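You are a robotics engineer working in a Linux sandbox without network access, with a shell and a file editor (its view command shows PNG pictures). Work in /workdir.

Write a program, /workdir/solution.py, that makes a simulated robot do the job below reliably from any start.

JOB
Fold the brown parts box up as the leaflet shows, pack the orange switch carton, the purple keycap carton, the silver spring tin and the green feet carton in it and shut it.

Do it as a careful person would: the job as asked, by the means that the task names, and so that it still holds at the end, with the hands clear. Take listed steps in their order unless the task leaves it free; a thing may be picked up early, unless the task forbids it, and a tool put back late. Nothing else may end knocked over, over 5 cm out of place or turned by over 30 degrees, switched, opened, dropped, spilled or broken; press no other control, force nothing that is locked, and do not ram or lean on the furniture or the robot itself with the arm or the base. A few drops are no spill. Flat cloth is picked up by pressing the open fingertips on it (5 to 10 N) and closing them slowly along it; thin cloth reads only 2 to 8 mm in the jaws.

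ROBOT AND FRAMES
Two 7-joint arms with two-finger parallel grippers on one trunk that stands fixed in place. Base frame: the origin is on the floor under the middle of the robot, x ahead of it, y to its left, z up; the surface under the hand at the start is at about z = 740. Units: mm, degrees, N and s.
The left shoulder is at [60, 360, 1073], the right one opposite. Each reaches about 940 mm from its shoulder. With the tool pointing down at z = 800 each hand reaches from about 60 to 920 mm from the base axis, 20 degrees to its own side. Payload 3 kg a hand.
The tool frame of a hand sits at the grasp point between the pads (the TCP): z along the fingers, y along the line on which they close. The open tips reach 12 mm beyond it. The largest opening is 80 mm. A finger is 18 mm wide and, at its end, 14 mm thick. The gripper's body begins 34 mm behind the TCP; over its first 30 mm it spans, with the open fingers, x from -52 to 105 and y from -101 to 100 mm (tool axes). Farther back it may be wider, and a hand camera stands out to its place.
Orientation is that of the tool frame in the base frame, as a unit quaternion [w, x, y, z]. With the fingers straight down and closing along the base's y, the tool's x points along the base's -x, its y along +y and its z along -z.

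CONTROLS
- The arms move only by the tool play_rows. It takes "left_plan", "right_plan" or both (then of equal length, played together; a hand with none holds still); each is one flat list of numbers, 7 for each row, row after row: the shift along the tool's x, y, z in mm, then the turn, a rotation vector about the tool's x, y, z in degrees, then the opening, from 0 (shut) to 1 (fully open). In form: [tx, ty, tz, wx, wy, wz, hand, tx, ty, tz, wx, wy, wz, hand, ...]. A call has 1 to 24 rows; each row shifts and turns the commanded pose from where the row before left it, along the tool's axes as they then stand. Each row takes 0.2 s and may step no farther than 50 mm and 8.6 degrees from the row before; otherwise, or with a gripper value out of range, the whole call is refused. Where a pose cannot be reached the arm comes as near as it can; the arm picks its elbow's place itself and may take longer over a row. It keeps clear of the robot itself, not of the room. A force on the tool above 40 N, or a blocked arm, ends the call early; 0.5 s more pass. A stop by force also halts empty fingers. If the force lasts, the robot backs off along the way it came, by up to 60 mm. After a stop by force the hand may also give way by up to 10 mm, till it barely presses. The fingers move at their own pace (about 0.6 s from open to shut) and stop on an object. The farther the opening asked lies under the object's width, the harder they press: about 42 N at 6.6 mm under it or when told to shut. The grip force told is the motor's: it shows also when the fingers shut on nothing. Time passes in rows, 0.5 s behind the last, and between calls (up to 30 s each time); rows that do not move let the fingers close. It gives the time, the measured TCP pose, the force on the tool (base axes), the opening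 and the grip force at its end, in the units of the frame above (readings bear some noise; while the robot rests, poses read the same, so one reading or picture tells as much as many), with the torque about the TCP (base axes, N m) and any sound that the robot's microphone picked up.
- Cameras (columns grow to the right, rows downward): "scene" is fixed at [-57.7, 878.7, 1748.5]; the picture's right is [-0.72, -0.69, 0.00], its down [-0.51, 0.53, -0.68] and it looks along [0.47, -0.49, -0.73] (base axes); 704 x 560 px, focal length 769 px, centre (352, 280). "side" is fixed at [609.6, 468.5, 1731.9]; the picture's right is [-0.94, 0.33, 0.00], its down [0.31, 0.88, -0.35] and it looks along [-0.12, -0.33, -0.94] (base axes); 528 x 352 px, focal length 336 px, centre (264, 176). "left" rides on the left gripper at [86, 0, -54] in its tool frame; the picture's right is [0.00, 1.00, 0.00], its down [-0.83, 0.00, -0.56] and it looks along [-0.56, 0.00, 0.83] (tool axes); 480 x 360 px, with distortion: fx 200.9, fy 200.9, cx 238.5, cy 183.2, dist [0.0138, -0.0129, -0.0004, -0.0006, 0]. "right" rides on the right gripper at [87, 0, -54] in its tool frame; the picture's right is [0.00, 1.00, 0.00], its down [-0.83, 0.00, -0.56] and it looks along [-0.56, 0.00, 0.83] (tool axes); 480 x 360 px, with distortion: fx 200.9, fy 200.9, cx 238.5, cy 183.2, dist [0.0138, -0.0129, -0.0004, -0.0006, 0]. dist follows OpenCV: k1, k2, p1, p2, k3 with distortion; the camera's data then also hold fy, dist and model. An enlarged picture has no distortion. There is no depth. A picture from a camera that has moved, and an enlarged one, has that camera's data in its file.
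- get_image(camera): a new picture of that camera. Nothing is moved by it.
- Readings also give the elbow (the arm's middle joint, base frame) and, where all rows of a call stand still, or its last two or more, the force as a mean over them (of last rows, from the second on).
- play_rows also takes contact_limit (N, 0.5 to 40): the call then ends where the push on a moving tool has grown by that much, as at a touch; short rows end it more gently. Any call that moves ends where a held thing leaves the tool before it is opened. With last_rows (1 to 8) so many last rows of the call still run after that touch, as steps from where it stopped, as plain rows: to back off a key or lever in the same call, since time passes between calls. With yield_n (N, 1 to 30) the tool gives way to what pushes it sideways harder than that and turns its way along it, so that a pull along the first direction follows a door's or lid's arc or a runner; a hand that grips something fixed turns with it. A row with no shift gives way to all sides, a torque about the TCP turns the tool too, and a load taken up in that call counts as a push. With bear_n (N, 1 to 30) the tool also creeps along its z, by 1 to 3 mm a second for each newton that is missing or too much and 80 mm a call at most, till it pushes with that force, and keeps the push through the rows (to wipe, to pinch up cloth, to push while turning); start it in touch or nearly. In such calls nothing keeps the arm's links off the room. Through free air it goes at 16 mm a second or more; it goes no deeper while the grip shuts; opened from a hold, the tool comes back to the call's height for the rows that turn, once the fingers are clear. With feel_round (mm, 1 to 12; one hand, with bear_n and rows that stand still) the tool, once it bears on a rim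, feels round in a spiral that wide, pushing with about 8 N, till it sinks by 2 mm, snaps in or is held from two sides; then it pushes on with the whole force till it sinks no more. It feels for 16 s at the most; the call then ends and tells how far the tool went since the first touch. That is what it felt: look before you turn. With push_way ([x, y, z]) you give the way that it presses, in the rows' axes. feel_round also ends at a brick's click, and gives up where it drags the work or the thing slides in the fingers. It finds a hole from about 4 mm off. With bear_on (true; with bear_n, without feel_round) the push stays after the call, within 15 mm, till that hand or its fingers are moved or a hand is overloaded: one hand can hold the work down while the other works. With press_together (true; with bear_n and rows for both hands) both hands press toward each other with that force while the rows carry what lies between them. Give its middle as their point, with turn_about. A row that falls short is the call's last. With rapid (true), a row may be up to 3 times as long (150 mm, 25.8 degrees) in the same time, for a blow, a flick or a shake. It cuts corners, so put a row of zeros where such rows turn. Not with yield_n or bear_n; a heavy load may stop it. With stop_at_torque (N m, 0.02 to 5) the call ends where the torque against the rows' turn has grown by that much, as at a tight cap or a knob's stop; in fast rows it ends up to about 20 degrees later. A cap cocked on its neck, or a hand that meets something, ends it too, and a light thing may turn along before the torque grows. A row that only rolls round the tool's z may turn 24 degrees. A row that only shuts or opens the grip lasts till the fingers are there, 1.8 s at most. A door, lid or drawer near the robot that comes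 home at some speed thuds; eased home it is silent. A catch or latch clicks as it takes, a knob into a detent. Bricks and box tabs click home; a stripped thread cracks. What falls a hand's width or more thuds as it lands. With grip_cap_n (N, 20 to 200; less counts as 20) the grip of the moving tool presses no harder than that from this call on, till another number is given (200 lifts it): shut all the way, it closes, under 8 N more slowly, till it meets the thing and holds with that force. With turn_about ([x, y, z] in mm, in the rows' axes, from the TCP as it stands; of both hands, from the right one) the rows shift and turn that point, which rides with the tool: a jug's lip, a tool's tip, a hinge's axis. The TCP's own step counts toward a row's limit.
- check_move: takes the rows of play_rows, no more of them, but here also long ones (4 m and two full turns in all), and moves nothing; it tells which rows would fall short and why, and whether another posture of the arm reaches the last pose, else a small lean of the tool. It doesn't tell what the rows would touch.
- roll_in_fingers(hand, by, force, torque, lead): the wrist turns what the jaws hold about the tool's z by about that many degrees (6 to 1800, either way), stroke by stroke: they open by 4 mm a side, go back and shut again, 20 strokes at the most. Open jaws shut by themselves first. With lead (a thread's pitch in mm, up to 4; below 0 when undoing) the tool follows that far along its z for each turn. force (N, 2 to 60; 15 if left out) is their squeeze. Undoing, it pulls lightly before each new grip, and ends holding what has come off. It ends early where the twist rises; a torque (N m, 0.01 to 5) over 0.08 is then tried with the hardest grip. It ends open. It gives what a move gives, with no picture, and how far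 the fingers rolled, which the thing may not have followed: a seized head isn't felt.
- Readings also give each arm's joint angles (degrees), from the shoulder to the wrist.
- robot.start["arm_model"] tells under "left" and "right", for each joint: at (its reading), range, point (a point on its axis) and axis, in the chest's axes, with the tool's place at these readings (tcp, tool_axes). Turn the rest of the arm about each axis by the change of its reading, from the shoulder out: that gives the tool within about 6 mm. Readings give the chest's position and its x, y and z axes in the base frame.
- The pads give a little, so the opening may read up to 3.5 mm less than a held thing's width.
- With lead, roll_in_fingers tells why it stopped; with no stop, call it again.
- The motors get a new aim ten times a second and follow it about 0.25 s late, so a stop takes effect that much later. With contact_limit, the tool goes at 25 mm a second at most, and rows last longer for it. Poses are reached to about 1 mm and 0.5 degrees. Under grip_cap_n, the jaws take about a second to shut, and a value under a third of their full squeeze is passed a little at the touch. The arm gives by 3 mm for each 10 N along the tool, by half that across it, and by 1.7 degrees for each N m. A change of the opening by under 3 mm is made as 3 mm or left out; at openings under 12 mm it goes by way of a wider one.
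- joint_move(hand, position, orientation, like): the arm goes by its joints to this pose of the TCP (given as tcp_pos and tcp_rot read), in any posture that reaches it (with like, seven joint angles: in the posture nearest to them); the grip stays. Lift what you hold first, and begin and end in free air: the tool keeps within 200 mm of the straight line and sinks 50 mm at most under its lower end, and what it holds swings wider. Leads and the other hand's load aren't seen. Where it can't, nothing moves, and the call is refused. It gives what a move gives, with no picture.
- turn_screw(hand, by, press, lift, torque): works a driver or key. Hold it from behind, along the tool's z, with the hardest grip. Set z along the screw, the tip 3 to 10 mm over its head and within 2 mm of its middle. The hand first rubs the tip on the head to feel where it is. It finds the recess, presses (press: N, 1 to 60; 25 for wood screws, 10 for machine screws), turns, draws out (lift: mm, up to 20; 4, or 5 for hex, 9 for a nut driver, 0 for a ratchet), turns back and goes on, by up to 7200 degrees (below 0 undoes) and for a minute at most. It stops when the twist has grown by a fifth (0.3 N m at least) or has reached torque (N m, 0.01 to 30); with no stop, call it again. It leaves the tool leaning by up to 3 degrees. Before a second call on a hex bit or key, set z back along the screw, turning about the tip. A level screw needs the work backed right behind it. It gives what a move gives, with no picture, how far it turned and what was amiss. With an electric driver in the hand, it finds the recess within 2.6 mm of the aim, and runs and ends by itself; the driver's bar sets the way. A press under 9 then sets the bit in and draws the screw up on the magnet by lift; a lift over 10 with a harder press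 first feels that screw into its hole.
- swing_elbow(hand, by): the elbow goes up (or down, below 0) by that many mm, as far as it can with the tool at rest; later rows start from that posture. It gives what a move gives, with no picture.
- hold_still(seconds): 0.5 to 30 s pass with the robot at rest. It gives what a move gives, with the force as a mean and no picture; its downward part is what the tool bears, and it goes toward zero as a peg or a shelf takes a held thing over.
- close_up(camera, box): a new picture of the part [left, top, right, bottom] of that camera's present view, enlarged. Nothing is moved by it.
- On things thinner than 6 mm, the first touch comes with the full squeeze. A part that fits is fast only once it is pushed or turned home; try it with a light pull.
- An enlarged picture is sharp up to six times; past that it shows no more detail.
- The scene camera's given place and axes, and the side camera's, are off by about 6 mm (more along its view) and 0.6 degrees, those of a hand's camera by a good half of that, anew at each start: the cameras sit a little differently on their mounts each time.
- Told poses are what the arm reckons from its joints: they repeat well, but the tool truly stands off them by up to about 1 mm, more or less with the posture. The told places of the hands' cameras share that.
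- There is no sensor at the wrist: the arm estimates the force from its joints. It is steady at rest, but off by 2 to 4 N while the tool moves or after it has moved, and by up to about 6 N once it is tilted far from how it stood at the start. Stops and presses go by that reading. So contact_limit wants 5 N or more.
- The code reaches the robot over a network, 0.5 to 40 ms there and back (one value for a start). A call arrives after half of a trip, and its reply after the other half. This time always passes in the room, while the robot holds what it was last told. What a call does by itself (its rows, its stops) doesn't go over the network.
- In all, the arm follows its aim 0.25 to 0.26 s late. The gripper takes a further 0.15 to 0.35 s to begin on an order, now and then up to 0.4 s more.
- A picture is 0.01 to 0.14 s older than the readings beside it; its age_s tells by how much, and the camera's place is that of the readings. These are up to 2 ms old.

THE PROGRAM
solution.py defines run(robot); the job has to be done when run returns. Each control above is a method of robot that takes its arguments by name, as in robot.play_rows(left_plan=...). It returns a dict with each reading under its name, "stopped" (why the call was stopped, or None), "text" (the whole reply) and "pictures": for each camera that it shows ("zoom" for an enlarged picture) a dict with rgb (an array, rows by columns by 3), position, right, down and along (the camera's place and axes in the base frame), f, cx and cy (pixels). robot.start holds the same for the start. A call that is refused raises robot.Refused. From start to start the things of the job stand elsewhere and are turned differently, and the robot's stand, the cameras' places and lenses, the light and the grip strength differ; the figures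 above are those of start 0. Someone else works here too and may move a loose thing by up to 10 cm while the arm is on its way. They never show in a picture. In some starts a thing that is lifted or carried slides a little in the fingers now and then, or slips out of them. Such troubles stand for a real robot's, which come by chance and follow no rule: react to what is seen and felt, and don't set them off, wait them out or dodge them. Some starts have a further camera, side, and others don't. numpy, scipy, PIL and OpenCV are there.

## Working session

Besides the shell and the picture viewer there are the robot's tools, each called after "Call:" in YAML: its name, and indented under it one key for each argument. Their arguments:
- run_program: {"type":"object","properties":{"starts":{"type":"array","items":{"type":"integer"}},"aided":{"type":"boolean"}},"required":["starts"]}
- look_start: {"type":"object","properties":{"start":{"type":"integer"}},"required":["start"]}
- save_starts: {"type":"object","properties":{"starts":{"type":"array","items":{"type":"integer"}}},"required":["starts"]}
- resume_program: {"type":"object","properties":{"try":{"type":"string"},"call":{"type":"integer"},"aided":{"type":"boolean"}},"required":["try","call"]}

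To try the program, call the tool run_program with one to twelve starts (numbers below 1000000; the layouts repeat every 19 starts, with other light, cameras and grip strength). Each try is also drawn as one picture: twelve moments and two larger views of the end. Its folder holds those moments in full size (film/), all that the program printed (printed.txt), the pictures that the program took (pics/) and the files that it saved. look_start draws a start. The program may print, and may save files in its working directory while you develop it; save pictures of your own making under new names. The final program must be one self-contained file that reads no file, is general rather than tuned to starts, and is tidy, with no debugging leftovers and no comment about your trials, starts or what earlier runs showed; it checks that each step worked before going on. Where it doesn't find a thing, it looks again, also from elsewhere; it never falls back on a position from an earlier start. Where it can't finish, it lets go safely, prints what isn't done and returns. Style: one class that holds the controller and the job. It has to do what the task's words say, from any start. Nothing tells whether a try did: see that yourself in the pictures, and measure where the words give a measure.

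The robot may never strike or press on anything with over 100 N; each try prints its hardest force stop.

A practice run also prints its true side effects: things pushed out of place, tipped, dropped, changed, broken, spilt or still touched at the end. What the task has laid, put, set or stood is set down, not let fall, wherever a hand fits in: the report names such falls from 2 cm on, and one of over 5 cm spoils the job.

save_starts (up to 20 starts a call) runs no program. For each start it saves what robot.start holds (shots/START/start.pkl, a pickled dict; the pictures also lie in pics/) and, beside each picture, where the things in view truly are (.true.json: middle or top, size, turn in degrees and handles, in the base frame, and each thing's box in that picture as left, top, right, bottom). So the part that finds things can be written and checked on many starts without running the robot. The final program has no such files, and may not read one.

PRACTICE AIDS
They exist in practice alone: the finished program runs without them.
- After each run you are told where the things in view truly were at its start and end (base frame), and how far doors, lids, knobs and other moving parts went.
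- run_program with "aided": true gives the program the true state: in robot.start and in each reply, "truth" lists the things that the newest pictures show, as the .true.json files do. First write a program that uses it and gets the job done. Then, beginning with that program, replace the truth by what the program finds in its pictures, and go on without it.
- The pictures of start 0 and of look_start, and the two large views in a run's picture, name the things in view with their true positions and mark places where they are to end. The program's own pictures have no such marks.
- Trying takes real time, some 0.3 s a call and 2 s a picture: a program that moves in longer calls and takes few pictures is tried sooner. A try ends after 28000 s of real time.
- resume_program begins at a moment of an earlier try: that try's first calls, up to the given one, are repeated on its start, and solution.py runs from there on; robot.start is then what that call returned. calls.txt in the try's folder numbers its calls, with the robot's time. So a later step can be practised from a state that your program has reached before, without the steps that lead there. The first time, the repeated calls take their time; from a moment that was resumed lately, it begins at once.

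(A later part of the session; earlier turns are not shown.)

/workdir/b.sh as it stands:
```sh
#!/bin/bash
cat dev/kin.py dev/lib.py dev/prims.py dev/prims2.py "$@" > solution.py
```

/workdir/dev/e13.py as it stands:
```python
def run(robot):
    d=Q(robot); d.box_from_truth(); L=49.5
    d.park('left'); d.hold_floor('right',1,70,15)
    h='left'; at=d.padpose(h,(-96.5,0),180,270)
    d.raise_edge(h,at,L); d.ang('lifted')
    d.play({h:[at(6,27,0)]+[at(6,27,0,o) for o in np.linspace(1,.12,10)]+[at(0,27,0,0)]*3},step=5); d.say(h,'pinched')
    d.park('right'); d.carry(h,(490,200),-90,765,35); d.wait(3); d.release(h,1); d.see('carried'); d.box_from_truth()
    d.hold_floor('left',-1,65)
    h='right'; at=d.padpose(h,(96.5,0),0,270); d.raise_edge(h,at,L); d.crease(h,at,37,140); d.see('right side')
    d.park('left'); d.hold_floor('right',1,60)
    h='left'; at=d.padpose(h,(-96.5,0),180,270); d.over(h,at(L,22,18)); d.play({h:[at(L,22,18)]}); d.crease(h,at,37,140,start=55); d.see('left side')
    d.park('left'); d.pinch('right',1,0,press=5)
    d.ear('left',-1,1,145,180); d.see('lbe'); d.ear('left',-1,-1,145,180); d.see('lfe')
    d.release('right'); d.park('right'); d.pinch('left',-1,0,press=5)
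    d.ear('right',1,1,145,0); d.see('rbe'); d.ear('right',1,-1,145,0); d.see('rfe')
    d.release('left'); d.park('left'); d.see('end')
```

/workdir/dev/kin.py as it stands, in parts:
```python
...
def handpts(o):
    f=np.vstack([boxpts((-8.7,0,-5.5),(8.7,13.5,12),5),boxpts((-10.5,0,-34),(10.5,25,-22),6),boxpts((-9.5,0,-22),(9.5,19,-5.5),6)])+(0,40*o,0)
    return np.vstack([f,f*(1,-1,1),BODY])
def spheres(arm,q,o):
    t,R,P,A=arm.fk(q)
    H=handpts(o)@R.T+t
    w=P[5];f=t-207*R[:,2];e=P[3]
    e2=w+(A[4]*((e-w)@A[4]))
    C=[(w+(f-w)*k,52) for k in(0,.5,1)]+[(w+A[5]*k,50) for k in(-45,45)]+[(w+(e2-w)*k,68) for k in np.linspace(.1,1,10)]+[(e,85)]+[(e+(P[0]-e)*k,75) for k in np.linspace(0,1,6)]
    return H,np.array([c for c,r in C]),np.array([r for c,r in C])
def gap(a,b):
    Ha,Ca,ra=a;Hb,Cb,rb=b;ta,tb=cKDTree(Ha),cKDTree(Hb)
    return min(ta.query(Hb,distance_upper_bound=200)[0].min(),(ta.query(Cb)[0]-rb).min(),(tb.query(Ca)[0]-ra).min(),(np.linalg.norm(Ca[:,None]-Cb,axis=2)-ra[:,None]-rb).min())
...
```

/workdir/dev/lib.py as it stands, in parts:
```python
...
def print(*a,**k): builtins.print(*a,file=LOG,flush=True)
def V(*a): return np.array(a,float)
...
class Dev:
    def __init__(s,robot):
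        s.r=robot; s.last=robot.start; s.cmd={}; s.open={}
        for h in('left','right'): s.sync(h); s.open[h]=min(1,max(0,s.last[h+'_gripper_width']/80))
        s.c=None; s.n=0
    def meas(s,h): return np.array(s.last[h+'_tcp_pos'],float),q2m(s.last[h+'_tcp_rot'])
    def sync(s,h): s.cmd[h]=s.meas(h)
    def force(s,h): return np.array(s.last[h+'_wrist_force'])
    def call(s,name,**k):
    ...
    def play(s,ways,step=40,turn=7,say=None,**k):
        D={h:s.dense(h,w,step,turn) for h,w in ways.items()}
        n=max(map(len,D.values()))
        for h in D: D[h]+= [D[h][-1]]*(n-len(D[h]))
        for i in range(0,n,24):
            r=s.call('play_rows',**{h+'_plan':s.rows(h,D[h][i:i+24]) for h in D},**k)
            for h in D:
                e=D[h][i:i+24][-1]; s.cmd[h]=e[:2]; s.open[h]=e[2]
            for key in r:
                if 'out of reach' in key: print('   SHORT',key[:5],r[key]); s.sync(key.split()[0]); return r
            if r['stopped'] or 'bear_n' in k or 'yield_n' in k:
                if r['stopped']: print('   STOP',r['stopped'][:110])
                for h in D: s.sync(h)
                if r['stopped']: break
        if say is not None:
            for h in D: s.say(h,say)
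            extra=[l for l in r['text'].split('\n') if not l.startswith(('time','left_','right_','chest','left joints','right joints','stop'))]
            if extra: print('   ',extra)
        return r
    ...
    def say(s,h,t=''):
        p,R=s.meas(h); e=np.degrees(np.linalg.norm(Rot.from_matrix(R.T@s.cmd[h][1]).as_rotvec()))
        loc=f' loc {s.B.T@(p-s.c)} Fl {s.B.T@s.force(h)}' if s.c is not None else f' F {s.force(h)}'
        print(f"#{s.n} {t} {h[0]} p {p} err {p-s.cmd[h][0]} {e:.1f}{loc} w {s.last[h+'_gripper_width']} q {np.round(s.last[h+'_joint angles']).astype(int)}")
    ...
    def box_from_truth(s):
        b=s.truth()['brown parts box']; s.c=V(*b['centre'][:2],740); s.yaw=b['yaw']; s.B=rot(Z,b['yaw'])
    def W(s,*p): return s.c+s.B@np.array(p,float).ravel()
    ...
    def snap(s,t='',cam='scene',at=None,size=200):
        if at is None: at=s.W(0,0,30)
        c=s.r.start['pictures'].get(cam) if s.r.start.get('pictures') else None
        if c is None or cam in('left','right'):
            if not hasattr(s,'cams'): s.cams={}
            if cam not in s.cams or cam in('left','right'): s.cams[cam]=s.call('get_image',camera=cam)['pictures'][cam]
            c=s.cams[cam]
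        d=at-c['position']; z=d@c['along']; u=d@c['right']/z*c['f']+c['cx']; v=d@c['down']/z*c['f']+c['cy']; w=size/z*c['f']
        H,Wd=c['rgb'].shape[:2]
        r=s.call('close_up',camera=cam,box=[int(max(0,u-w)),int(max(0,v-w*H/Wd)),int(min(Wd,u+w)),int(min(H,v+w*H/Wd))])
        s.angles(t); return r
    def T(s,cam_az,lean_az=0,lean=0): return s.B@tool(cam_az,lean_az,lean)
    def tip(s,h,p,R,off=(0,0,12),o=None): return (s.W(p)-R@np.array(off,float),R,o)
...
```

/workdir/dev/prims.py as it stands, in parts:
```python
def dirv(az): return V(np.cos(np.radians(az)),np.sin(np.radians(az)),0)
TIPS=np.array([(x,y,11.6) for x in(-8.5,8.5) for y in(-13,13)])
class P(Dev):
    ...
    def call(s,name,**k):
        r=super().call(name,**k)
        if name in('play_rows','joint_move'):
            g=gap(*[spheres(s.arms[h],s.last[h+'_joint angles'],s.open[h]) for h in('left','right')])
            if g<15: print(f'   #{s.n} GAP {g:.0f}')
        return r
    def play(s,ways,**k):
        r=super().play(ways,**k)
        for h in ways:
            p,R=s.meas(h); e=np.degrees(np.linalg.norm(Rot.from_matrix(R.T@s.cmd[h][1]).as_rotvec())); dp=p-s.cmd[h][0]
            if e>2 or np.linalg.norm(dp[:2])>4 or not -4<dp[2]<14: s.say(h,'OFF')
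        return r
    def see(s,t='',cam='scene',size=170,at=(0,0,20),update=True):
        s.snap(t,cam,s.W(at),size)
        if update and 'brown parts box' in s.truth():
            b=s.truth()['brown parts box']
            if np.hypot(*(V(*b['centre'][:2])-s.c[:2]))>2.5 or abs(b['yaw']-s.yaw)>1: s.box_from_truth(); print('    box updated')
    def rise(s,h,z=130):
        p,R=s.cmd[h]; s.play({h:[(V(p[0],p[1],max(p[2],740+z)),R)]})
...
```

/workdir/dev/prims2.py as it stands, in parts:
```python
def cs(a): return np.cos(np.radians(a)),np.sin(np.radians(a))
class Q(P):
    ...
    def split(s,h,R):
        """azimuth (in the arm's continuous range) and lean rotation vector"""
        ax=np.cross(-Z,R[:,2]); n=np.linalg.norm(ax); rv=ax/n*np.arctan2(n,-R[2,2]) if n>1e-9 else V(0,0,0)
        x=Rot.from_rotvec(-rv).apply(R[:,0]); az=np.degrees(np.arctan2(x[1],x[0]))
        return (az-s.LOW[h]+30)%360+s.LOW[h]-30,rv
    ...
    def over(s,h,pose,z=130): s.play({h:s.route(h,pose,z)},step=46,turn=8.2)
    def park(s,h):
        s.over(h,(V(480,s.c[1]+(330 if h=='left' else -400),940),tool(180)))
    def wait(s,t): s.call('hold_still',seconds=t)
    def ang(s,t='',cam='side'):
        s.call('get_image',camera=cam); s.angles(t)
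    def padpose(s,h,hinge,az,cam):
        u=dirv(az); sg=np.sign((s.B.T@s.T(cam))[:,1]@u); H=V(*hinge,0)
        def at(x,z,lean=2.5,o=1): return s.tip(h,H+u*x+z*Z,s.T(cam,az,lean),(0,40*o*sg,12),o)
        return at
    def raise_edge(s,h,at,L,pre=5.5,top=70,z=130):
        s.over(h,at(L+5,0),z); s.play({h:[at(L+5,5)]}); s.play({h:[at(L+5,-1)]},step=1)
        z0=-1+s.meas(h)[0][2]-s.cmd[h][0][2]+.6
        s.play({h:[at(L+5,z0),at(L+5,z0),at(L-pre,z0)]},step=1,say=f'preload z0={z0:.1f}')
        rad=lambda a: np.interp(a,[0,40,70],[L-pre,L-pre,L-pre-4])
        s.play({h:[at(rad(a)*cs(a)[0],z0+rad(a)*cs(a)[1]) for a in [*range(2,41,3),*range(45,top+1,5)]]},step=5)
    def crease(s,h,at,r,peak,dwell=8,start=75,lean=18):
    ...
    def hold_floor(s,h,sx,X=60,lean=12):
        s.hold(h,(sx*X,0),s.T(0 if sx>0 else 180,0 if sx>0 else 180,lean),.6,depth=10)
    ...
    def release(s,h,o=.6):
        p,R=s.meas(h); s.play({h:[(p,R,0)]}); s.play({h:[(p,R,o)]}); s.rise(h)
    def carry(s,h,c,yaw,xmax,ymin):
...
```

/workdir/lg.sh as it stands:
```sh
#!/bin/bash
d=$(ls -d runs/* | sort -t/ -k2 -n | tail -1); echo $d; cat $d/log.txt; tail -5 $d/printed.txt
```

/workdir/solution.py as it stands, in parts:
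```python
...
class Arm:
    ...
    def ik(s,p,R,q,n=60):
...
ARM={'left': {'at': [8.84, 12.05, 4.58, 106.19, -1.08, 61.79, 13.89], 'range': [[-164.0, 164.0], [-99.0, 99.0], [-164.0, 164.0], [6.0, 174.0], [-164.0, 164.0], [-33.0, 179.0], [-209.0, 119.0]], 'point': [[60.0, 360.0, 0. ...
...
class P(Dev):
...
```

View /workdir/start0/pics/000_scene.png

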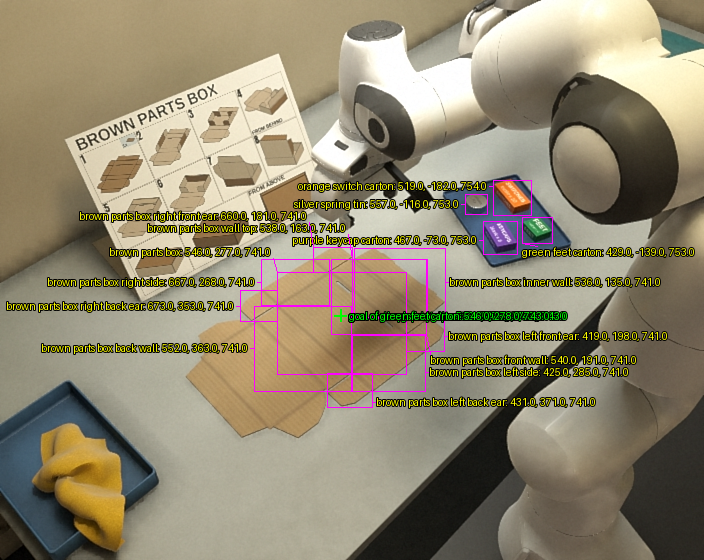

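View /workdir/tmp/rect.png

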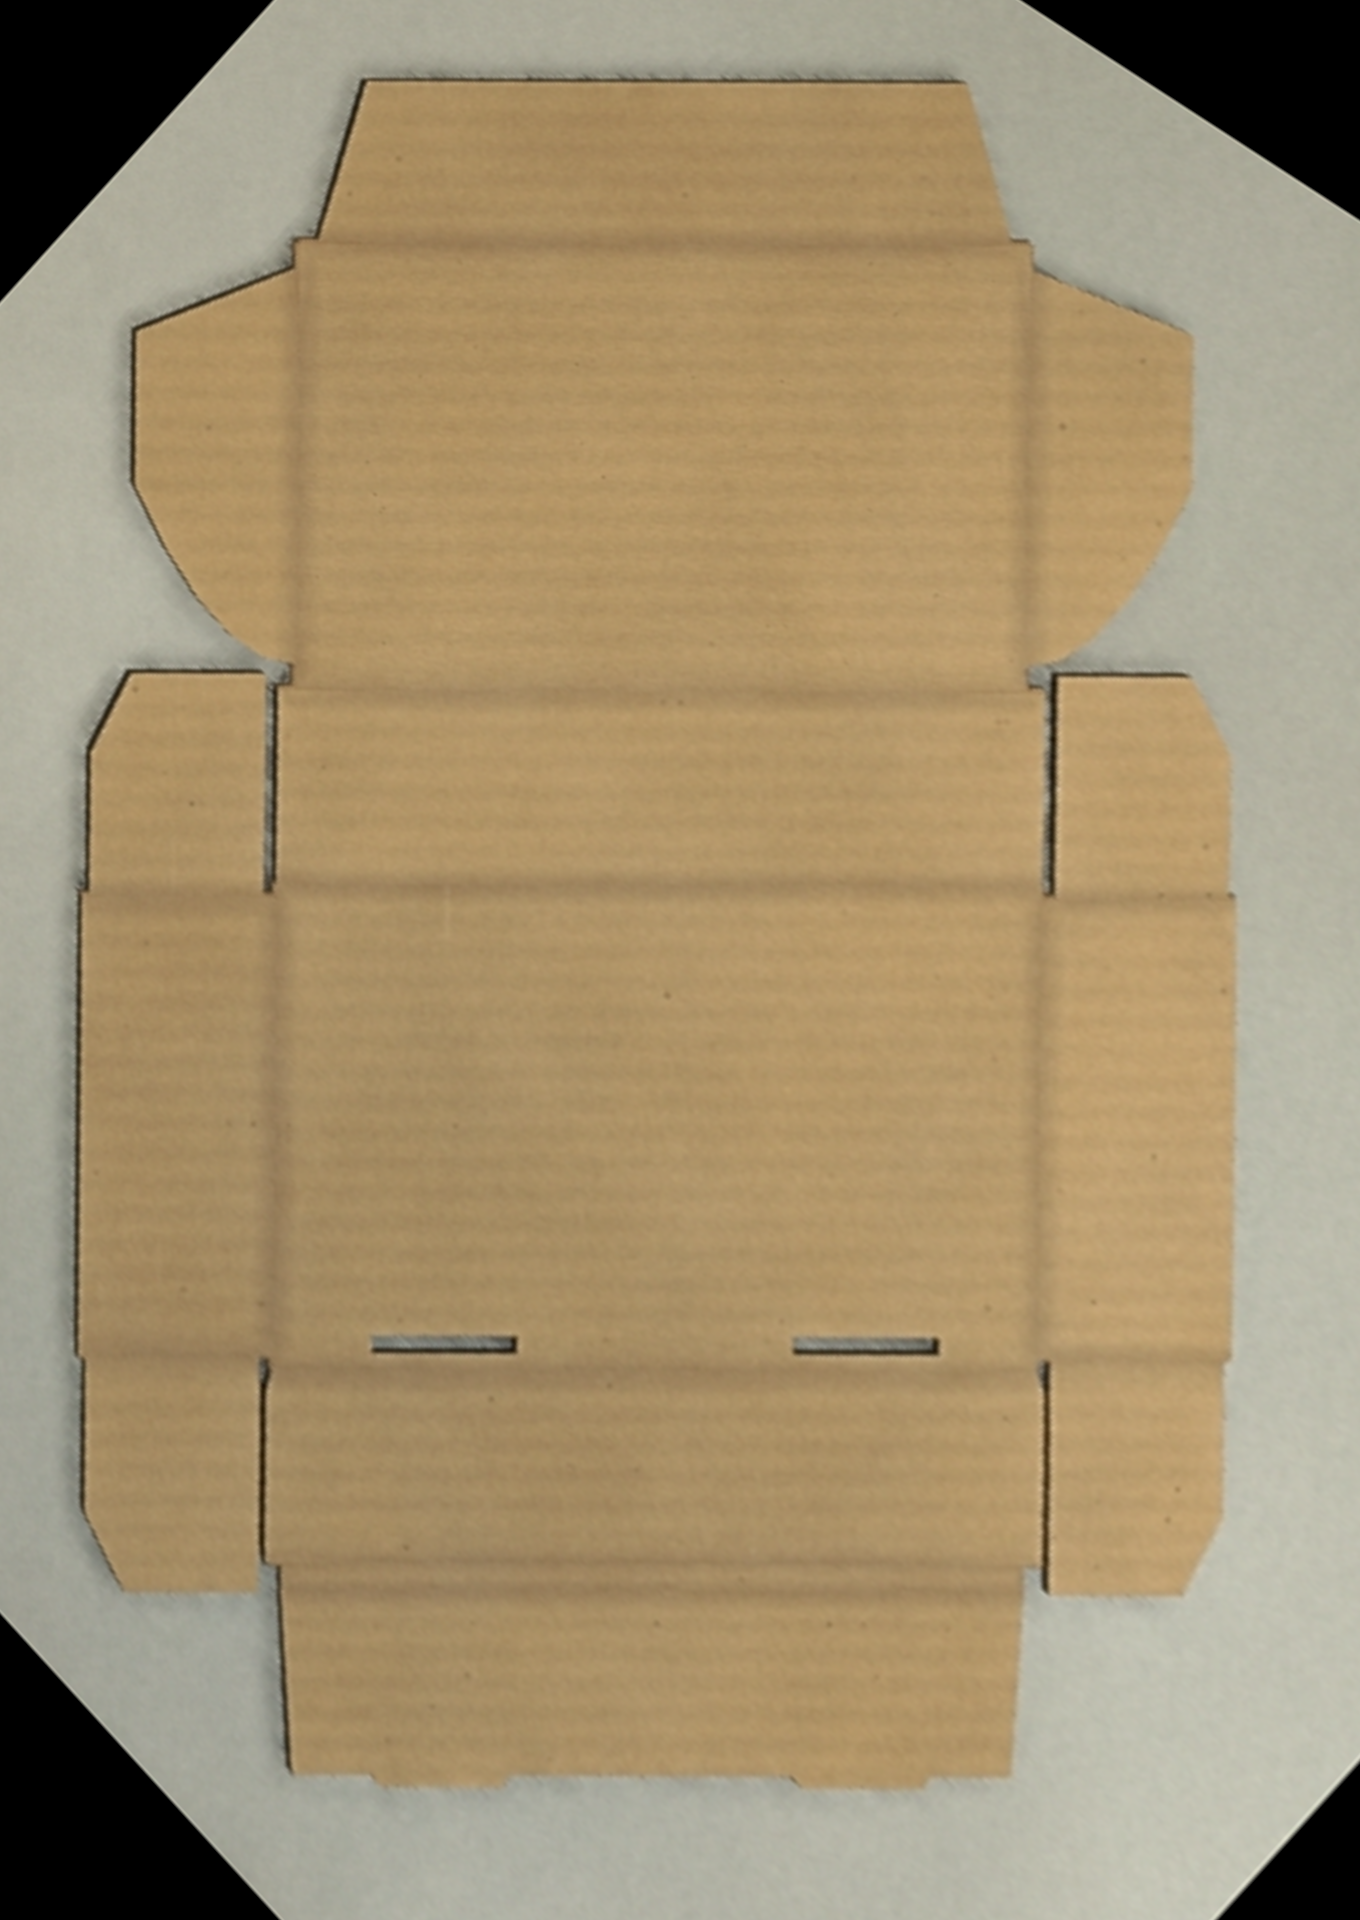

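```bash
cd /workdir; ls runs/002_start0/pics | head -30; python3 -c "
from PIL import Image;import glob
for f in sorted(glob.glob('runs/002_start0/pics/*.png'))[:20]: print(f,Image.open(f).size)"; nproc; free -g | head -2
```

```text
000_left.json
000_left.png
000_right.json
000_right.png
000_scene.json
000_scene.png
000_side.json
000_side.png
002_scene.json
002_scene.png
003_zoom.json
003_zoom.png
004_zoom.json
004_zoom.png
005_zoom.json
005_zoom.png
006_zoom.json
006_zoom.png
007_zoom.json
007_zoom.png
008_zoom.json
008_zoom.png
009_zoom.json
009_zoom.png
010_zoom.json
010_zoom.png
011_zoom.json
011_zoom.png
012_zoom.json
012_zoom.png
runs/002_start0/pics/000_left.png (480, 360)
runs/002_start0/pics/000_right.png (480, 360)
runs/002_start0/pics/000_scene.png (704, 560)
runs/002_start0/pics/000_side.png (528, 352)
runs/002_start0/pics/002_scene.png (704, 560)
runs/002_start0/pics/003_zoom.png (704, 560)
runs/002_start0/pics/004_zoom.png (704, 560)
runs/002_start0/pics/005_zoom.png (704, 560)
runs/002_start0/pics/006_zoom.png (704, 560)
runs/002_start0/pics/007_zoom.png (704, 560)
runs/002_start0/pics/008_zoom.png (704, 560)
runs/002_start0/pics/009_zoom.png (704, 560)
runs/002_start0/pics/010_zoom.png (704, 560)
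runs/002_start0/pics/011_zoom.png (704, 560)
runs/002_start0/pics/012_zoom.png (704, 560)
runs/002_start0/pics/013_zoom.png (704, 560)
runs/002_start0/pics/014_zoom.png (704, 560)
runs/002_start0/pics/015_zoom.png (704, 560)
runs/002_start0/pics/016_zoom.png (704, 560)
runs/002_start0/pics/017_zoom.png (704, 560)
2
               total        used        free      shared  buff/cache   available
Mem:               3           0           3           0           0           3
```

View /workdir/runs/002_start0/pics/003_zoom.png

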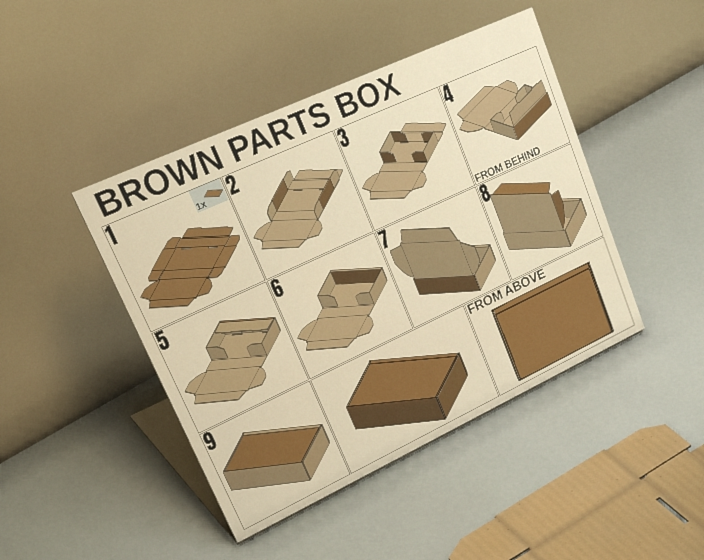

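```bash
cd /workdir; python3 - <<'E'
s=open('dev/prims2.py').read()
s=s.replace("""        s.over(h,at(L+5,0),z); s.play({h:[at(L+5,5)]}); s.play({h:[at(L+5,-1)]},step=1)
        z0=-1+s.meas(h)[0][2]-s.cmd[h][0][2]+.6
        s.play({h:[at(L+5,z0),at(L+5,z0),at(L-pre,z0)]},step=1,say=f'preload z0={z0:.1f}')
        rad=lambda a: np.interp(a,[0,40,70],[L-pre,L-pre,L-pre-4])
        s.play({h:[at(rad(a)*cs(a)[0],z0+rad(a)*cs(a)[1]) for a in [*range(2,41,3),*range(45,top+1,5)]]},step=5)""",
"""        s.over(h,at(L+6,0),z); s.play({h:[at(L+6,5)]}); s.play({h:[at(L+6,-1.5)]},step=1)
        zc=-1.5+s.meas(h)[0][2]-s.cmd[h][0][2]
        s.play({h:[at(L+6,zc-1),at(L-pre,zc-1)]},step=1,say=f'preload zc={zc:.1f}')
        rad=lambda a: np.interp(a,[0,12,40,70],[L-pre,L-pre,L-pre,L-pre-4])
        s.play({h:[at(L-pre,zc+1),at(L-pre,zc+3)]+[at(rad(a)*cs(a)[0],zc+rad(a)*cs(a)[1]) for a in [*range(7,41,3),*range(45,top+1,5)]]},step=5)""")
open('dev/prims2.py','w').write(s)
s=open('dev/prims.py').read()
s=s.replace("""            g=gap(*[spheres(s.arms[h],s.last[h+'_joint angles'],s.open[h]) for h in('left','right')])
            if g<15: print(f'   #{s.n} GAP {g:.0f}')""","""            H=[handpts(s.open[h])@s.meas(h)[1].T+s.meas(h)[0] for h in('left','right')]
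            g=cKDTree(H[0]).query(H[1],distance_upper_bound=50)[0].min()
            if g<12: print(f'   #{s.n} GAP {g:.0f}')""")
open('dev/prims.py','w').write(s)
E
./b.sh dev/e13.py
```

```text
(no output)
```

Call:
run_program:
  starts: [4]
  aided: true

```text
start 4: the program ran to its end; ended at 217 s after 99 calls; force stops 1, the hardest at 45 N; side effects: none; picture: runs/019_start4/film.png
truly, at the start (base frame, mm): brown parts box middle [554.0, 134.0, 741.0], turned -78.0 degrees; orange switch carton middle [437.0, -211.0, 754.0], turned 50.0 degrees; brown parts box inside top [556.0, 134.0, 743.0], turned -78.0 degrees; purple keycap carton middle [558.0, -193.0, 753.0], turned 43.0 degrees; silver spring tin middle [490.0, -266.0, 753.0], turned 47.0 degrees; green feet carton middle [505.0, -137.0, 753.0], turned 53.0 degrees; teal t-shirt middle [529.0, -536.0, 786.0], its own corners (two of the hem, then the upper outer ends) [[627.0, -579.0, 742.0], [595.0, -560.0, 741.0], [626.0, -496.0, 770.0], [625.0, -510.0, 744.0]], the middle of its top edge [470.0, -515.0, 819.0], 12% lying open; brown parts box left back ear middle [614.0, 270.0, 741.0], turned to 0.0 degrees (shut 90.0, open 0.0); brown parts box left lid wing middle [699.0, 276.0, 741.0], turned to 0.0 degrees (shut 90.0, open 0.0); brown parts box back wall middle [639.0, 151.0, 741.0], turned to -0.0 degrees (shut 90.0, open 0.0); brown parts box lid middle [718.0, 167.0, 741.0], turned to -0.0 degrees (shut 90.0, open 0.0); blue order tray middle [496.0, -204.0, 746.0], turned 47.0 degrees; brown parts box left side middle [530.0, 253.0, 741.0], turned to 0.0 degrees (shut 90.0, open 0.0); brown parts box lid flap middle [793.0, 183.0, 741.0], turned to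 0.0 degrees (shut 90.0, open 0.0); brown parts box right lid wing middle [743.0, 60.0, 741.0], turned to 0.0 degrees (shut 90.0, open 0.0); brown parts box right back ear middle [663.0, 33.0, 741.0], turned to 0.0 degrees (shut 90.0, open 0.0)
truly, at the end (base frame, mm): brown parts box middle [562.0, 104.0, 741.0], turned -80.0 degrees; brown parts box inside top [564.0, 104.0, 743.0], turned -80.0 degrees; brown parts box right front ear middle [498.0, -31.0, 742.0], turned to 0.1 degrees (shut 90.0, open 0.0); brown parts box front wall middle [477.0, 89.0, 741.0], turned to -0.0 degrees (shut 90.0, open 0.0); brown parts box wall top middle [450.0, 84.0, 742.0], turned to 0.0 degrees (shut 90.0, open 0.0); brown parts box inner wall middle [423.0, 79.0, 742.0], turned to 0.0 degrees (shut 90.0, open 0.0); brown parts box right side middle [584.0, -15.0, 742.0], turned to 0.9 degrees (shut 90.0, open 0.0); brown parts box right back ear middle [668.0, 0.0, 742.0], turned to 0.3 degrees (shut 90.0, open 0.0); brown parts box left front ear middle [455.0, 203.0, 756.0], turned to -1.4 degrees (shut 90.0, open 0.0); brown parts box back wall middle [647.0, 120.0, 741.0], turned to -0.0 degrees (shut 90.0, open 0.0); brown parts box left side middle [541.0, 219.0, 756.0], turned to 36.5 degrees (shut 90.0, open 0.0); blue order tray middle [496.0, -204.0, 746.0], turned 47.0 degrees; brown parts box left back ear middle [626.0, 234.0, 756.0], turned to -1.5 degrees (shut 90.0, open 0.0); brown parts box right lid wing middle [749.0, 26.0, 742.0], turned to 0.5 degrees (shut 90.0, open 0.0); brown parts box lid middle [727.0, 134.0, 741.0], turned to 0.0 degrees (shut 90.0, open 0.0); brown parts box left lid wing middle [710.0, 243.0, 742.0], turned to 0.1 degrees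 (shut 90.0, open 0.0)
truly, parts that move: brown parts box left back ear turns from 90 (shut) to 0 (open) degrees: 0 at the start, -2 to 0 on the way, -1.5 at the end; brown parts box left lid wing turns from 90 (shut) to 0 (open) degrees: 0 at the start, 0 to 0.1 on the way, 0.1 at the end; brown parts box back wall turns from 90 (shut) to 0 (open) degrees: -0 at the start, -0 to 0.1 on the way, -0 at the end; brown parts box lid turns from 90 (shut) to 0 (open) degrees: -0 at the start, -0 to -0 on the way, 0 at the end; brown parts box left side turns from 90 (shut) to 0 (open) degrees: 0 at the start, 0 to 90.3 on the way, 36.5 at the end; brown parts box lid flap turns from 90 (shut) to 0 (open) degrees: 0 at the start, 0 to 0 on the way, 0 at the end; brown parts box right lid wing turns from 90 (shut) to 0 (open) degrees: 0 at the start, 0 to 0.5 on the way, 0.5 at the end; brown parts box right back ear turns from 90 (shut) to 0 (open) degrees: 0 at the start, 0 to 0.3 on the way, 0.3 at the end
```

```bash
cd /workdir; ./lg.sh | cut -c1-190; ls runs/019_start4/pics | grep png
```

```text
runs/019_start4
#5 hold r p [569.4  62.7 756.9] err [ 0.2  0.2 10.1] 0.3 loc [72.9  0.2 16.9] Fl [ 0.3 -6.1 19.8] w 48.0 q [ 18  48  21 103  -4  26 -67]
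#9 preload zc=0.3 l p [532.  236.5 753.9] err [-1.   3.6  0.9] 0.7 loc [-104.8   -0.2   13.9] Fl [-11.7  -2.1   0.5] w 80.0 q [ 11  28   3 137   1  14  25]
#11 lifted ANG [556.0, 133.0, 741.0] -78.0 0 bw=0 fw=0 iw=-0 lbe=0 lfe=-0 ls=69 rbe=0 rfe=0 rs=0 wt=-0
   #12 GAP 8
   STOP stopped in row 4 (left hand): the force on the tool passed its limit at 45 N (the readings are from after the 
#12 pinched l p [540.9 201.6 796.9] err [0. 0. 0.] 0.0 loc [-68.8   1.2  56.9] Fl [-0.1 -2.  -1.3] w 80.0 q [ 19  23  -1 134  -3  23  34]
#21 carried ANG [556.0, 133.0, 742.0] -78.0 0 bw=-0 fw=0 iw=-0 lbe=0 lfe=-0 llw=0 ls=34 lid=0 wt=-0
    box updated
#25 hold l p [542.3 197.8 756.7] err [ 0.3 -1.2 10.2] 0.1 loc [-66.2   0.1  16.7] Fl [-3.2 -8.6 20.1] w 48.8 q [  1  31  16 136  16   9 -79]
#29 preload zc=8.0 r p [579.4  33.4 771.2] err [ 2.4 -0.7 10.5] 0.7 loc [102.3   2.2  31.2] Fl [-1.2 -0.9 -0.6] w 80.0 q [ 25  44  13 102 -13  34  32]
   #30 GAP 10
   #31 GAP 2
#32 peak 140 ANG [557.0, 133.0, 741.0] -78.0 0 bw=0 fw=0 iw=-0 lbe=0 lfe=-0 ls=34 rbe=0 rfe=0 rs=0 wt=-0
   #34 GAP 10
#36 right side ANG [558.0, 133.0, 741.0] -78.0 0 bw=0 fw=0 iw=-0 lbe=0 lfe=-0 ls=34 rbe=0 rfe=0 rs=0 wt=-0
#41 hold r p [571.   71.1 756.8] err [ 2.  -0.8 10.3] 0.3 loc [63.7  1.8 16.8] Fl [-1.8 -0.6  2.9] w 48.0 q [ 11  52  29 100 -23  30 -53]
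   #44 GAP 1
#45 peak 140 ANG [566.0, 105.0, 741.0] -78.0 0 bw=0 fw=0 iw=0 lbe=0 lfe=-0 ls=90 rbe=0 rfe=0 rs=0 wt=0
#49 left side ANG [566.0, 105.0, 741.0] -78.0 0 bw=0 fw=0 iw=0 lbe=0 lfe=-0 ls=48 rbe=0 rfe=0 rs=1 wt=0
    box updated
#54 pinch r p [588.7  10.3 781.2] err [ 2.6 -0.3 10.2] 0.5 loc [97.4  2.5 41.2] Fl [-0.6 -0.1  1.1] w 0.0 q [ 24  42  12 104 -14  36  32]
   #57 GAP 3
#58 ear peak 145 ANG [565.0, 95.0, 742.0] -79.0 0 bw=0 fw=0 lbe=-2 lfe=-0 llw=0 ls=38 rbe=0 rfe=0 rs=1 wt=0
#62 lbe ANG [565.0, 95.0, 742.0] -79.0 0 bw=0 fw=0 lbe=-2 llw=0 ls=38 lid=-0 rbe=0 rfe=0 rs=1 wt=0
    box updated
   #65 GAP 2
#66 ear peak 145 ANG [565.0, 95.0, 742.0] -79.0 0 bw=-0 fw=0 iw=0 lbe=-2 lfe=-1 ls=38 rbe=0 rfe=0 rs=1 wt=0
#70 lfe ANG [565.0, 95.0, 742.0] -79.0 0 bw=-0 fw=0 iw=0 lfe=-1 ls=38 rbe=0 rfe=0 rlw=0 rs=1 wt=0
#78 pinch l p [546.9 188.6 772. ] err [ 0.3 -1.1  1. ] 0.5 loc [-95.3   0.1  32. ] Fl [ 0.9 -2.8 -0.1] w 0.0 q [ 16  28   3 132  -3  19  32]
   #81 GAP 4
#82 ear peak 145 ANG [565.0, 95.0, 742.0] -79.0 0 bw=-0 fw=0 lbe=-2 lfe=-1 ls=36 rbe=0 rfe=0 rlw=0 rs=1 wt=0
#86 rbe ANG [565.0, 95.0, 742.0] -79.0 0 bw=-0 fw=0 iw=0 lbe=-2 lfe=-1 ls=36 lid=0 rbe=0 rlw=0 wt=0
   #89 GAP 4
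#90 ear peak 145 ANG [565.0, 95.0, 742.0] -79.0 0 bw=-0 fw=0 iw=0 lbe=-2 lfe=-1 ls=36 rbe=0 rfe=0 rs=1 wt=0
#94 rfe ANG [565.0, 95.0, 742.0] -79.0 0 bw=-0 fw=0 iw=0 lbe=-2 lfe=-1 llw=0 ls=36 rfe=0 rs=1 wt=0
#99 end ANG [562.0, 104.0, 741.0] -80.0 0 bw=-0 fw=-0 iw=0 lfe=-1 ls=36 rbe=0 rfe=0 rs=1 wt=0
    box updated
000_left.png
000_right.png
000_scene.png
000_side.png
014_side.png
027_zoom.png
042_side.png
047_zoom.png
059_side.png
064_zoom.png
075_zoom.png
080_zoom.png
085_zoom.png
090_zoom.png
104_zoom.png
109_zoom.png
114_zoom.png
119_zoom.png
124_zoom.png
```

```bash
cd /workdir; cat > dry.py <<'E'
"""dry run of solution.py on a kinematic fake robot: hand-hand gap, lowest body point, reach"""
import sys,pickle,numpy as np,importlib.util,os
from scipy.spatial.transform import Rotation as Rot
from scipy.spatial import cKDTree
sys.path.insert(0,'dev'); import kin
def q2m(q): return Rot.from_quat([q[1],q[2],q[3],q[0]]).as_matrix()
def m2q(R): x,y,z,w=Rot.from_matrix(R).as_quat(); return [w,x,y,z]
class Fake:
    class Refused(Exception): pass
    def __init__(s,n,box):
        st=pickle.load(open(f'/workdir/shots/{n}/start.pkl','rb')); s.start=st; s.n=0; s.t=0
        st['truth']=[{'name':'brown parts box','centre':[box[0],box[1],741],'yaw':box[2],'tilt':0}]
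        s.P={h:np.array(st[h+'_tcp_pos'],float) for h in('left','right')}; s.R={h:q2m(st[h+'_tcp_rot']) for h in s.P}; s.o={h:1 for h in s.P}
        s.q={h:np.array(st[h+'_joint angles']) for h in s.P}; s.arm={h:kin.Arm(kin.ARM[h]) for h in s.P}
    def reply(s):
        r={'stopped':None,'text':'','truth':[],'pictures':s.start['pictures'],'time':s.t}
        for h in s.P:
            p=s.P[h].copy(); low=(kin.handpts(s.o[h])[:-len(kin.BODY)]@s.R[h].T+p)[:,2].min(); p[2]+=max(0,740.3-low)
            r.update({h+'_tcp_pos':p,h+'_tcp_rot':m2q(s.R[h]),h+'_gripper_width':80*s.o[h],h+'_wrist_force':[0,0,0],h+'_joint angles':s.q[h]})
        return r
    def play_rows(s,left_plan=None,right_plan=None,**k):
        s.n+=1; pl={h:np.array(p).reshape(-1,7) for h,p in(('left',left_plan),('right',right_plan)) if p is not None}
        g=999; zb=999; ik=0; wr=999
        for i in range(len(next(iter(pl.values())))):
            s.t+=.2
            for h,p in pl.items():
                assert np.linalg.norm(p[i,:3])<=50 and np.linalg.norm(p[i,3:6])<=8.6 and 0<=p[i,6]<=1,p[i]
                s.P[h]=s.P[h]+s.R[h]@p[i,:3]; s.R[h]=s.R[h]@Rot.from_rotvec(np.radians(p[i,3:6])).as_matrix(); s.o[h]=p[i,6]
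                s.q[h],e=s.arm[h].ik(s.P[h],s.R[h],s.q[h],20); ik=max(ik,e)
            M=s.reply(); H={h:kin.handpts(s.o[h])@s.R[h].T+M[h+'_tcp_pos'] for h in s.P}
            g=min(g,cKDTree(H['left']).query(H['right'],distance_upper_bound=60)[0].min())
            zb=min([zb]+[H[h][-len(kin.BODY):,2].min()-740 for h in pl])
        s.t+=.5
        if g<15 or zb<15 or ik>1: s.log(f'   dry #{s.n} {list(pl)} gap {g:.0f} bodyz {zb:.0f} ik {ik:.0f}')
        return s.reply()
    def hold_still(s,seconds): s.n+=1; s.t+=seconds+.5; return s.reply()
    def get_image(s,**k): s.n+=1; return s.reply()
    close_up=get_image
os.chdir('/workdir/tmp')
sp=importlib.util.spec_from_file_location('sol','/workdir/solution.py'); m=importlib.util.module_from_spec(sp); sp.loader.exec_module(m)
f=Fake(4,[float(v) for v in sys.argv[1:4]] or (554,134,-78)); f.log=m.print; m.run(f)
print(''.join(l for l in open('log.txt') if 'dry' in l or 'ANG' in l),'time',f.t)
E
python3 - <<'E'
s=open('dev/prims2.py').read()
s=s.replace("[at(rad(a)*cs(a)[0],zc+rad(a)*cs(a)[1]) for a in [*range(7,41,3),*range(45,top+1,5)]]},step=5)","[at(rad(a)*cs(a)[0],zc+rad(a)*cs(a)[1],2.5,np.interp(a,[40,70],[1,o])) for a in [*range(7,41,3),*range(43,top+1,3)]]},step=5)")
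s=s.replace("def raise_edge(s,h,at,L,pre=5.5,top=70,z=130):","def raise_edge(s,h,at,L,pre=5.5,top=70,z=130,o=1):")
open('dev/prims2.py','w').write(s)
s=open('dev/lib.py').read()
s=s.replace("                if r['stopped']: break\n","                if r['stopped']: raise RuntimeError('stopped')\n")
s=s.replace("s.sync(key.split()[0]); return r","raise RuntimeError('short')")
open('dev/lib.py','w').write(s)
s=open('dev/e13.py').read()
s=s.replace("d.raise_edge(h,at,L); d.ang('lifted')","d.raise_edge(h,at,L,o=.5); d.ang('lifted')").replace("d.hold_floor('right',1,70,15)","d.hold_floor('right',1,75,17)")
s=s.replace("[at(6,27,0)]+[at(6,27,0,o) for o in np.linspace(1,.12,10)]","[at(6,27,0,.5)]+[at(6,27,0,o) for o in np.linspace(.5,.12,6)]")
open('dev/e13.py','w').write(s)
E
./b.sh dev/e13.py; python3 dry.py
```

```text
Traceback (most recent call last):
  File "/workdir/dry.py", line 41, in <module>
    f=Fake(4,[float(v) for v in sys.argv[1:4]] or (554,134,-78)); f.log=m.print; m.run(f)
                                                                                 ~~~~~^^^
  File "/workdir/solution.py", line 282, in run
    d.park('right'); d.carry(h,(490,200),-90,765,35); d.wait(3); d.release(h,1); d.see('carried'); d.box_from_truth()
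                                                                                                   ~~~~~~~~~~~~~~~~^^
  File "/workdir/solution.py", line 122, in box_from_truth
    b=s.truth()['brown parts box']; s.c=V(*b['centre'][:2],740); s.yaw=b['yaw']; s.B=rot(Z,b['yaw'])
      ~~~~~~~~~^^^^^^^^^^^^^^^^^^^
KeyError: 'brown parts box'
```

```bash
cd /workdir; sed -i "s/d.see('carried'); d.box_from_truth()/d.see('carried')/" dev/e13.py; python3 - <<'E'
s=open('dev/prims.py').read()
s=s.replace(">2.5 or abs(b['yaw']-s.yaw)>1: s.box_from_truth(); print('    box updated')",">1.4 or abs(b['yaw']-s.yaw)>.6: s.box_from_truth()")
open('dev/prims.py','w').write(s)
E
./b.sh dev/e13.py; python3 dry.py | cut -c1-100
```

```text
#11 lifted ANG None None None 
#21 carried ANG None None None 
   dry #30 ['right'] gap 5 bodyz 45 ik 0
   dry #31 ['right'] gap 0 bodyz 53 ik 0
#32 peak 140 ANG None None None 
   dry #34 ['right'] gap 0 bodyz 53 ik 0
#36 right side ANG None None None 
   dry #37 ['left'] gap 5 bodyz 72 ik 0
   dry #44 ['left'] gap 2 bodyz 51 ik 0
#45 peak 140 ANG None None None 
   dry #47 ['left'] gap 1 bodyz 53 ik 0
#49 left side ANG None None None 
   dry #57 ['left'] gap 2 bodyz 77 ik 0
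#58 ear peak 145 ANG None None None 
   dry #60 ['left'] gap 4 bodyz 77 ik 0
#62 lbe ANG None None None 
   dry #65 ['left'] gap 2 bodyz 77 ik 0
#66 ear peak 145 ANG None None None 
   dry #68 ['left'] gap 4 bodyz 77 ik 0
#70 lfe ANG None None None 
   dry #81 ['right'] gap 2 bodyz 77 ik 0
#82 ear peak 145 ANG None None None 
   dry #84 ['right'] gap 4 bodyz 77 ik 0
#86 rbe ANG None None None 
   dry #89 ['right'] gap 2 bodyz 77 ik 0
#90 ear peak 145 ANG None None None 
   dry #92 ['right'] gap 4 bodyz 77 ik 0
#94 rfe ANG None None None 
#99 end ANG None None None 
 time 212.7999999999986
```

```bash
cd /workdir
cat > dev/prims3.py <<'E'
class S(Q):
    def touch(s,p,n,R):
        """closed fingertips against the plane through p (box frame) from the side n"""
        C=TIPS@(s.B.T@R).T; m=C.mean(0)
        return (s.W(p+n*(1.5-((C-m)@n).min())-m),R,0)
    def swing(s,hinge,u,w,r,a,R):
        c,si=cs(a); return s.touch(hinge+r*(u*c+w*si),u*si-w*c,R)
    def crease2(s,h,hinge,az,L,r,peak,cam=None,lean=20,dwell=8,back=65):
        R=s.T(az if cam is None else cam,az,lean); u=dirv(az); H=V(*hinge,1.5); f=lambda a: s.swing(H,u,Z,r,a,R)
        e0=s.touch(H+u*(L+6)+9*Z,u,R)
        s.over(h,e0); s.play({h:[e0]})
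        s.play({h:[f(a) for a in np.linspace(55,peak,int((peak-55)/6))]},step=6)
        s.ang(f'peak {peak}'); s.wait(dwell)
        s.play({h:[f(a) for a in np.linspace(peak,back,10)]},step=10); s.rise(h)
    def pinch2(s,h,sx,Y=0,tilt=75,cam=270,r=24,press=4):
        R=s.T(cam,90-90*sx,90-tilt); f=lambda r,o,dz=0: s.tip(h,(sx*(96.5+r*cs(tilt)[0]),Y,1.5+r*cs(tilt)[1]+dz),R,(0,0,12),o)
        s.over(h,f(r,.6)); s.play({h:[f(r,.6)]},step=25); s.play({h:[f(r,0)]})
        if press: s.play({h:[f(r,0,-press)]},step=1.5)
        s.say(h,'pinch')
    def ear2(s,h,sx,sy,peak,tilt=82,r=42,z=31,dwell=8,twist=15):
        R=s.T(90-90*sx+sx*sy*-twist,90-90*sx,90-tilt); c,si=cs(tilt)
        H=V(sx*(96.5+z*c),sy*58,1.5+z*si); w=V(-sx*si,0,c); f=lambda a: s.swing(H,sy*Y,w,r,a,R)
        e=f(0); e0=(e[0]+s.B@V(sx*18,0,0),R,0)
        s.over(h,e0); s.play({h:[e0]})
        s.play({h:[f(a) for a in np.linspace(0,60,9)]},step=8); s.ang('ear 60')
        s.play({h:[f(a) for a in np.linspace(66,peak,12)]},step=8)
        s.see(f'ear peak {peak}',update=False); s.wait(dwell)
        s.play({h:[f(a) for a in np.linspace(peak,65,8)]},step=10); s.rise(h)
E
cat > b.sh <<'E'
#!/bin/bash
cat dev/kin.py dev/lib.py dev/prims.py dev/prims2.py dev/prims3.py "$@" > solution.py
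E
cat > dev/e15.py <<'E'
def run(robot):
    d=S(robot); d.box_from_truth(); L=49.5
    d.park('left'); d.hold_floor('right',1,75,17)
    h='left'; at=d.padpose(h,(-96.5,0),180,270)
    d.raise_edge(h,at,L,o=.5); d.ang('lifted')
    d.play({h:[at(6,27,0,.5)]+[at(6,27,0,o) for o in np.linspace(.5,.12,6)]+[at(0,27,0,0)]*3},step=5); d.say(h,'pinched')
    d.park('right'); d.carry(h,(490,200),-90,765,35); d.wait(3); d.release(h,1); d.see('carried')
    d.hold_floor('left',-1,65,12)
    h='right'; at=d.padpose(h,(96.5,0),0,270); d.raise_edge(h,at,L,o=.5); d.crease2(h,(96.5,0),0,L,37,140); d.see('right side')
    d.park('left'); d.hold_floor('right',1,60)
    d.crease2('left',(-96.5,0),180,L,37,140); d.see('left side')
    d.park('left'); d.pinch2('right',1)
    d.ear2('left',-1,1,145); d.see('lbe'); d.ear2('left',-1,-1,145); d.see('lfe')
    d.release('right'); d.park('right'); d.pinch2('left',-1)
    d.ear2('right',1,1,145); d.see('rbe'); d.ear2('right',1,-1,145); d.see('rfe')
    d.release('left'); d.park('left'); d.see('end')
E
./b.sh dev/e15.py; python3 dry.py | cut -c1-100 | grep -B0 -A1 dry
```

```text
(no output)
```

Call:
run_program:
  starts: [4]
  aided: true

```text
start 4: the program crashed; ended at 218 s after 99 calls; force stops 0; side effects: parts box right front ear is still touched; picture: runs/020_start4/film.png
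truly, at the start (base frame, mm): brown parts box middle [554.0, 134.0, 741.0], turned -78.0 degrees; orange switch carton middle [437.0, -211.0, 754.0], turned 50.0 degrees; brown parts box inside top [556.0, 134.0, 743.0], turned -78.0 degrees; purple keycap carton middle [558.0, -193.0, 753.0], turned 43.0 degrees; silver spring tin middle [490.0, -266.0, 753.0], turned 47.0 degrees; green feet carton middle [505.0, -137.0, 753.0], turned 53.0 degrees; teal t-shirt middle [529.0, -536.0, 786.0], its own corners (two of the hem, then the upper outer ends) [[627.0, -579.0, 742.0], [595.0, -560.0, 741.0], [626.0, -496.0, 770.0], [625.0, -510.0, 744.0]], the middle of its top edge [470.0, -515.0, 819.0], 12% lying open; brown parts box left back ear middle [614.0, 270.0, 741.0], turned to 0.0 degrees (shut 90.0, open 0.0); brown parts box left lid wing middle [699.0, 276.0, 741.0], turned to 0.0 degrees (shut 90.0, open 0.0); brown parts box back wall middle [639.0, 151.0, 741.0], turned to -0.0 degrees (shut 90.0, open 0.0); brown parts box lid middle [718.0, 167.0, 741.0], turned to -0.0 degrees (shut 90.0, open 0.0); blue order tray middle [496.0, -204.0, 746.0], turned 47.0 degrees; brown parts box left side middle [530.0, 253.0, 741.0], turned to 0.0 degrees (shut 90.0, open 0.0); brown parts box lid flap middle [793.0, 183.0, 741.0], turned to 0.0 degrees (shut 90.0, open 0.0); brown parts box right lid wing middle [743.0, 60.0, 741.0], turned to 0.0 degrees (shut 90.0, open 0.0); brown parts box right back ear middle [663.0, 33.0, 741.0], turned to 0.0 degrees (shut 90.0, open 0.0)
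truly, at the end (base frame, mm): brown parts box middle [529.0, 233.0, 742.0], turned -84.0 degrees; orange switch carton middle [437.0, -211.0, 754.0], turned 50.0 degrees; brown parts box inside top [530.0, 234.0, 743.0], turned -84.0 degrees; purple keycap carton middle [558.0, -193.0, 753.0], turned 43.0 degrees; silver spring tin middle [490.0, -266.0, 753.0], turned 47.0 degrees; green feet carton middle [505.0, -137.0, 753.0], turned 53.0 degrees; brown parts box right front ear middle [451.0, 126.0, 766.0], turned to 1.5 degrees (shut 90.0, open 0.0); brown parts box back wall middle [615.0, 242.0, 742.0], turned to -0.0 degrees (shut 90.0, open 0.0); brown parts box right side middle [538.0, 134.0, 766.0], turned to 81.2 degrees (shut 90.0, open 0.0); brown parts box front wall middle [443.0, 225.0, 742.0], turned to 0.2 degrees (shut 90.0, open 0.0); brown parts box left side middle [517.0, 353.0, 747.0], turned to 12.3 degrees (shut 90.0, open 0.0); brown parts box wall top middle [415.0, 222.0, 742.0], turned to 0.0 degrees (shut 90.0, open 0.0); brown parts box right back ear middle [624.0, 143.0, 766.0], turned to 1.4 degrees (shut 90.0, open 0.0); brown parts box left back ear middle [602.0, 362.0, 747.0], turned to 0.0 degrees (shut 90.0, open 0.0); brown parts box inner wall middle [388.0, 220.0, 742.0], turned to -0.0 degrees (shut 90.0, open 0.0); brown parts box left front ear middle [430.0, 345.0, 747.0], turned to -0.0 degrees (shut 90.0, open 0.0)
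truly, parts that move: brown parts box left back ear turns from 90 (shut) to 0 (open) degrees: 0 at the start, 0 to 0 on the way, 0 at the end; brown parts box left lid wing turns from 90 (shut) to 0 (open) degrees: 0 at the start, 0 to 0 on the way, -0 at the end; brown parts box back wall turns from 90 (shut) to 0 (open) degrees: -0 at the start, -0.3 to 0.2 on the way, -0 at the end; brown parts box lid turns from 90 (shut) to 0 (open) degrees: -0 at the start, -0.1 to -0 on the way, 0 at the end; brown parts box left side turns from 90 (shut) to 0 (open) degrees: 0 at the start, 0 to 12.4 on the way, 12.3 at the end; brown parts box lid flap turns from 90 (shut) to 0 (open) degrees: 0 at the start, 0 to 0 on the way, 0 at the end; brown parts box right lid wing turns from 90 (shut) to 0 (open) degrees: 0 at the start, 0 to 0 on the way, 0 at the end; brown parts box right back ear turns from 90 (shut) to 0 (open) degrees: 0 at the start, -6.4 to 2 on the way, 1.4 at the end
Traceback (most recent call last):
  File "solution.py", line 318, in run
    d.ear2('right',1,1,145); d.see('rbe'); d.ear2('right',1,-1,145); d.see('rfe')
                                           ~~~~~~^^^^^^^^^^^^^^^^^^
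  File "solution.py", line 301, in ear2
    s.play({h:[f(a) for a in np.linspace(66,peak,12)]},step=8)
    ~~~~~~^^^^^^^^^^^^^^^^^^^^^^^^^^^^^^^^^^^^^^^^^^^^^^^^^^^^
  File "solution.py", line 160, in play
    r=super().play(ways,**k)
  File "solution.py", line 100, in play
    if 'out of reach' in key: print('   SHORT',key[:5],r[key]); raise RuntimeError('short')
                                                                ^^^^^^^^^^^^^^^^^^^^^^^^^^^
RuntimeError: short
```

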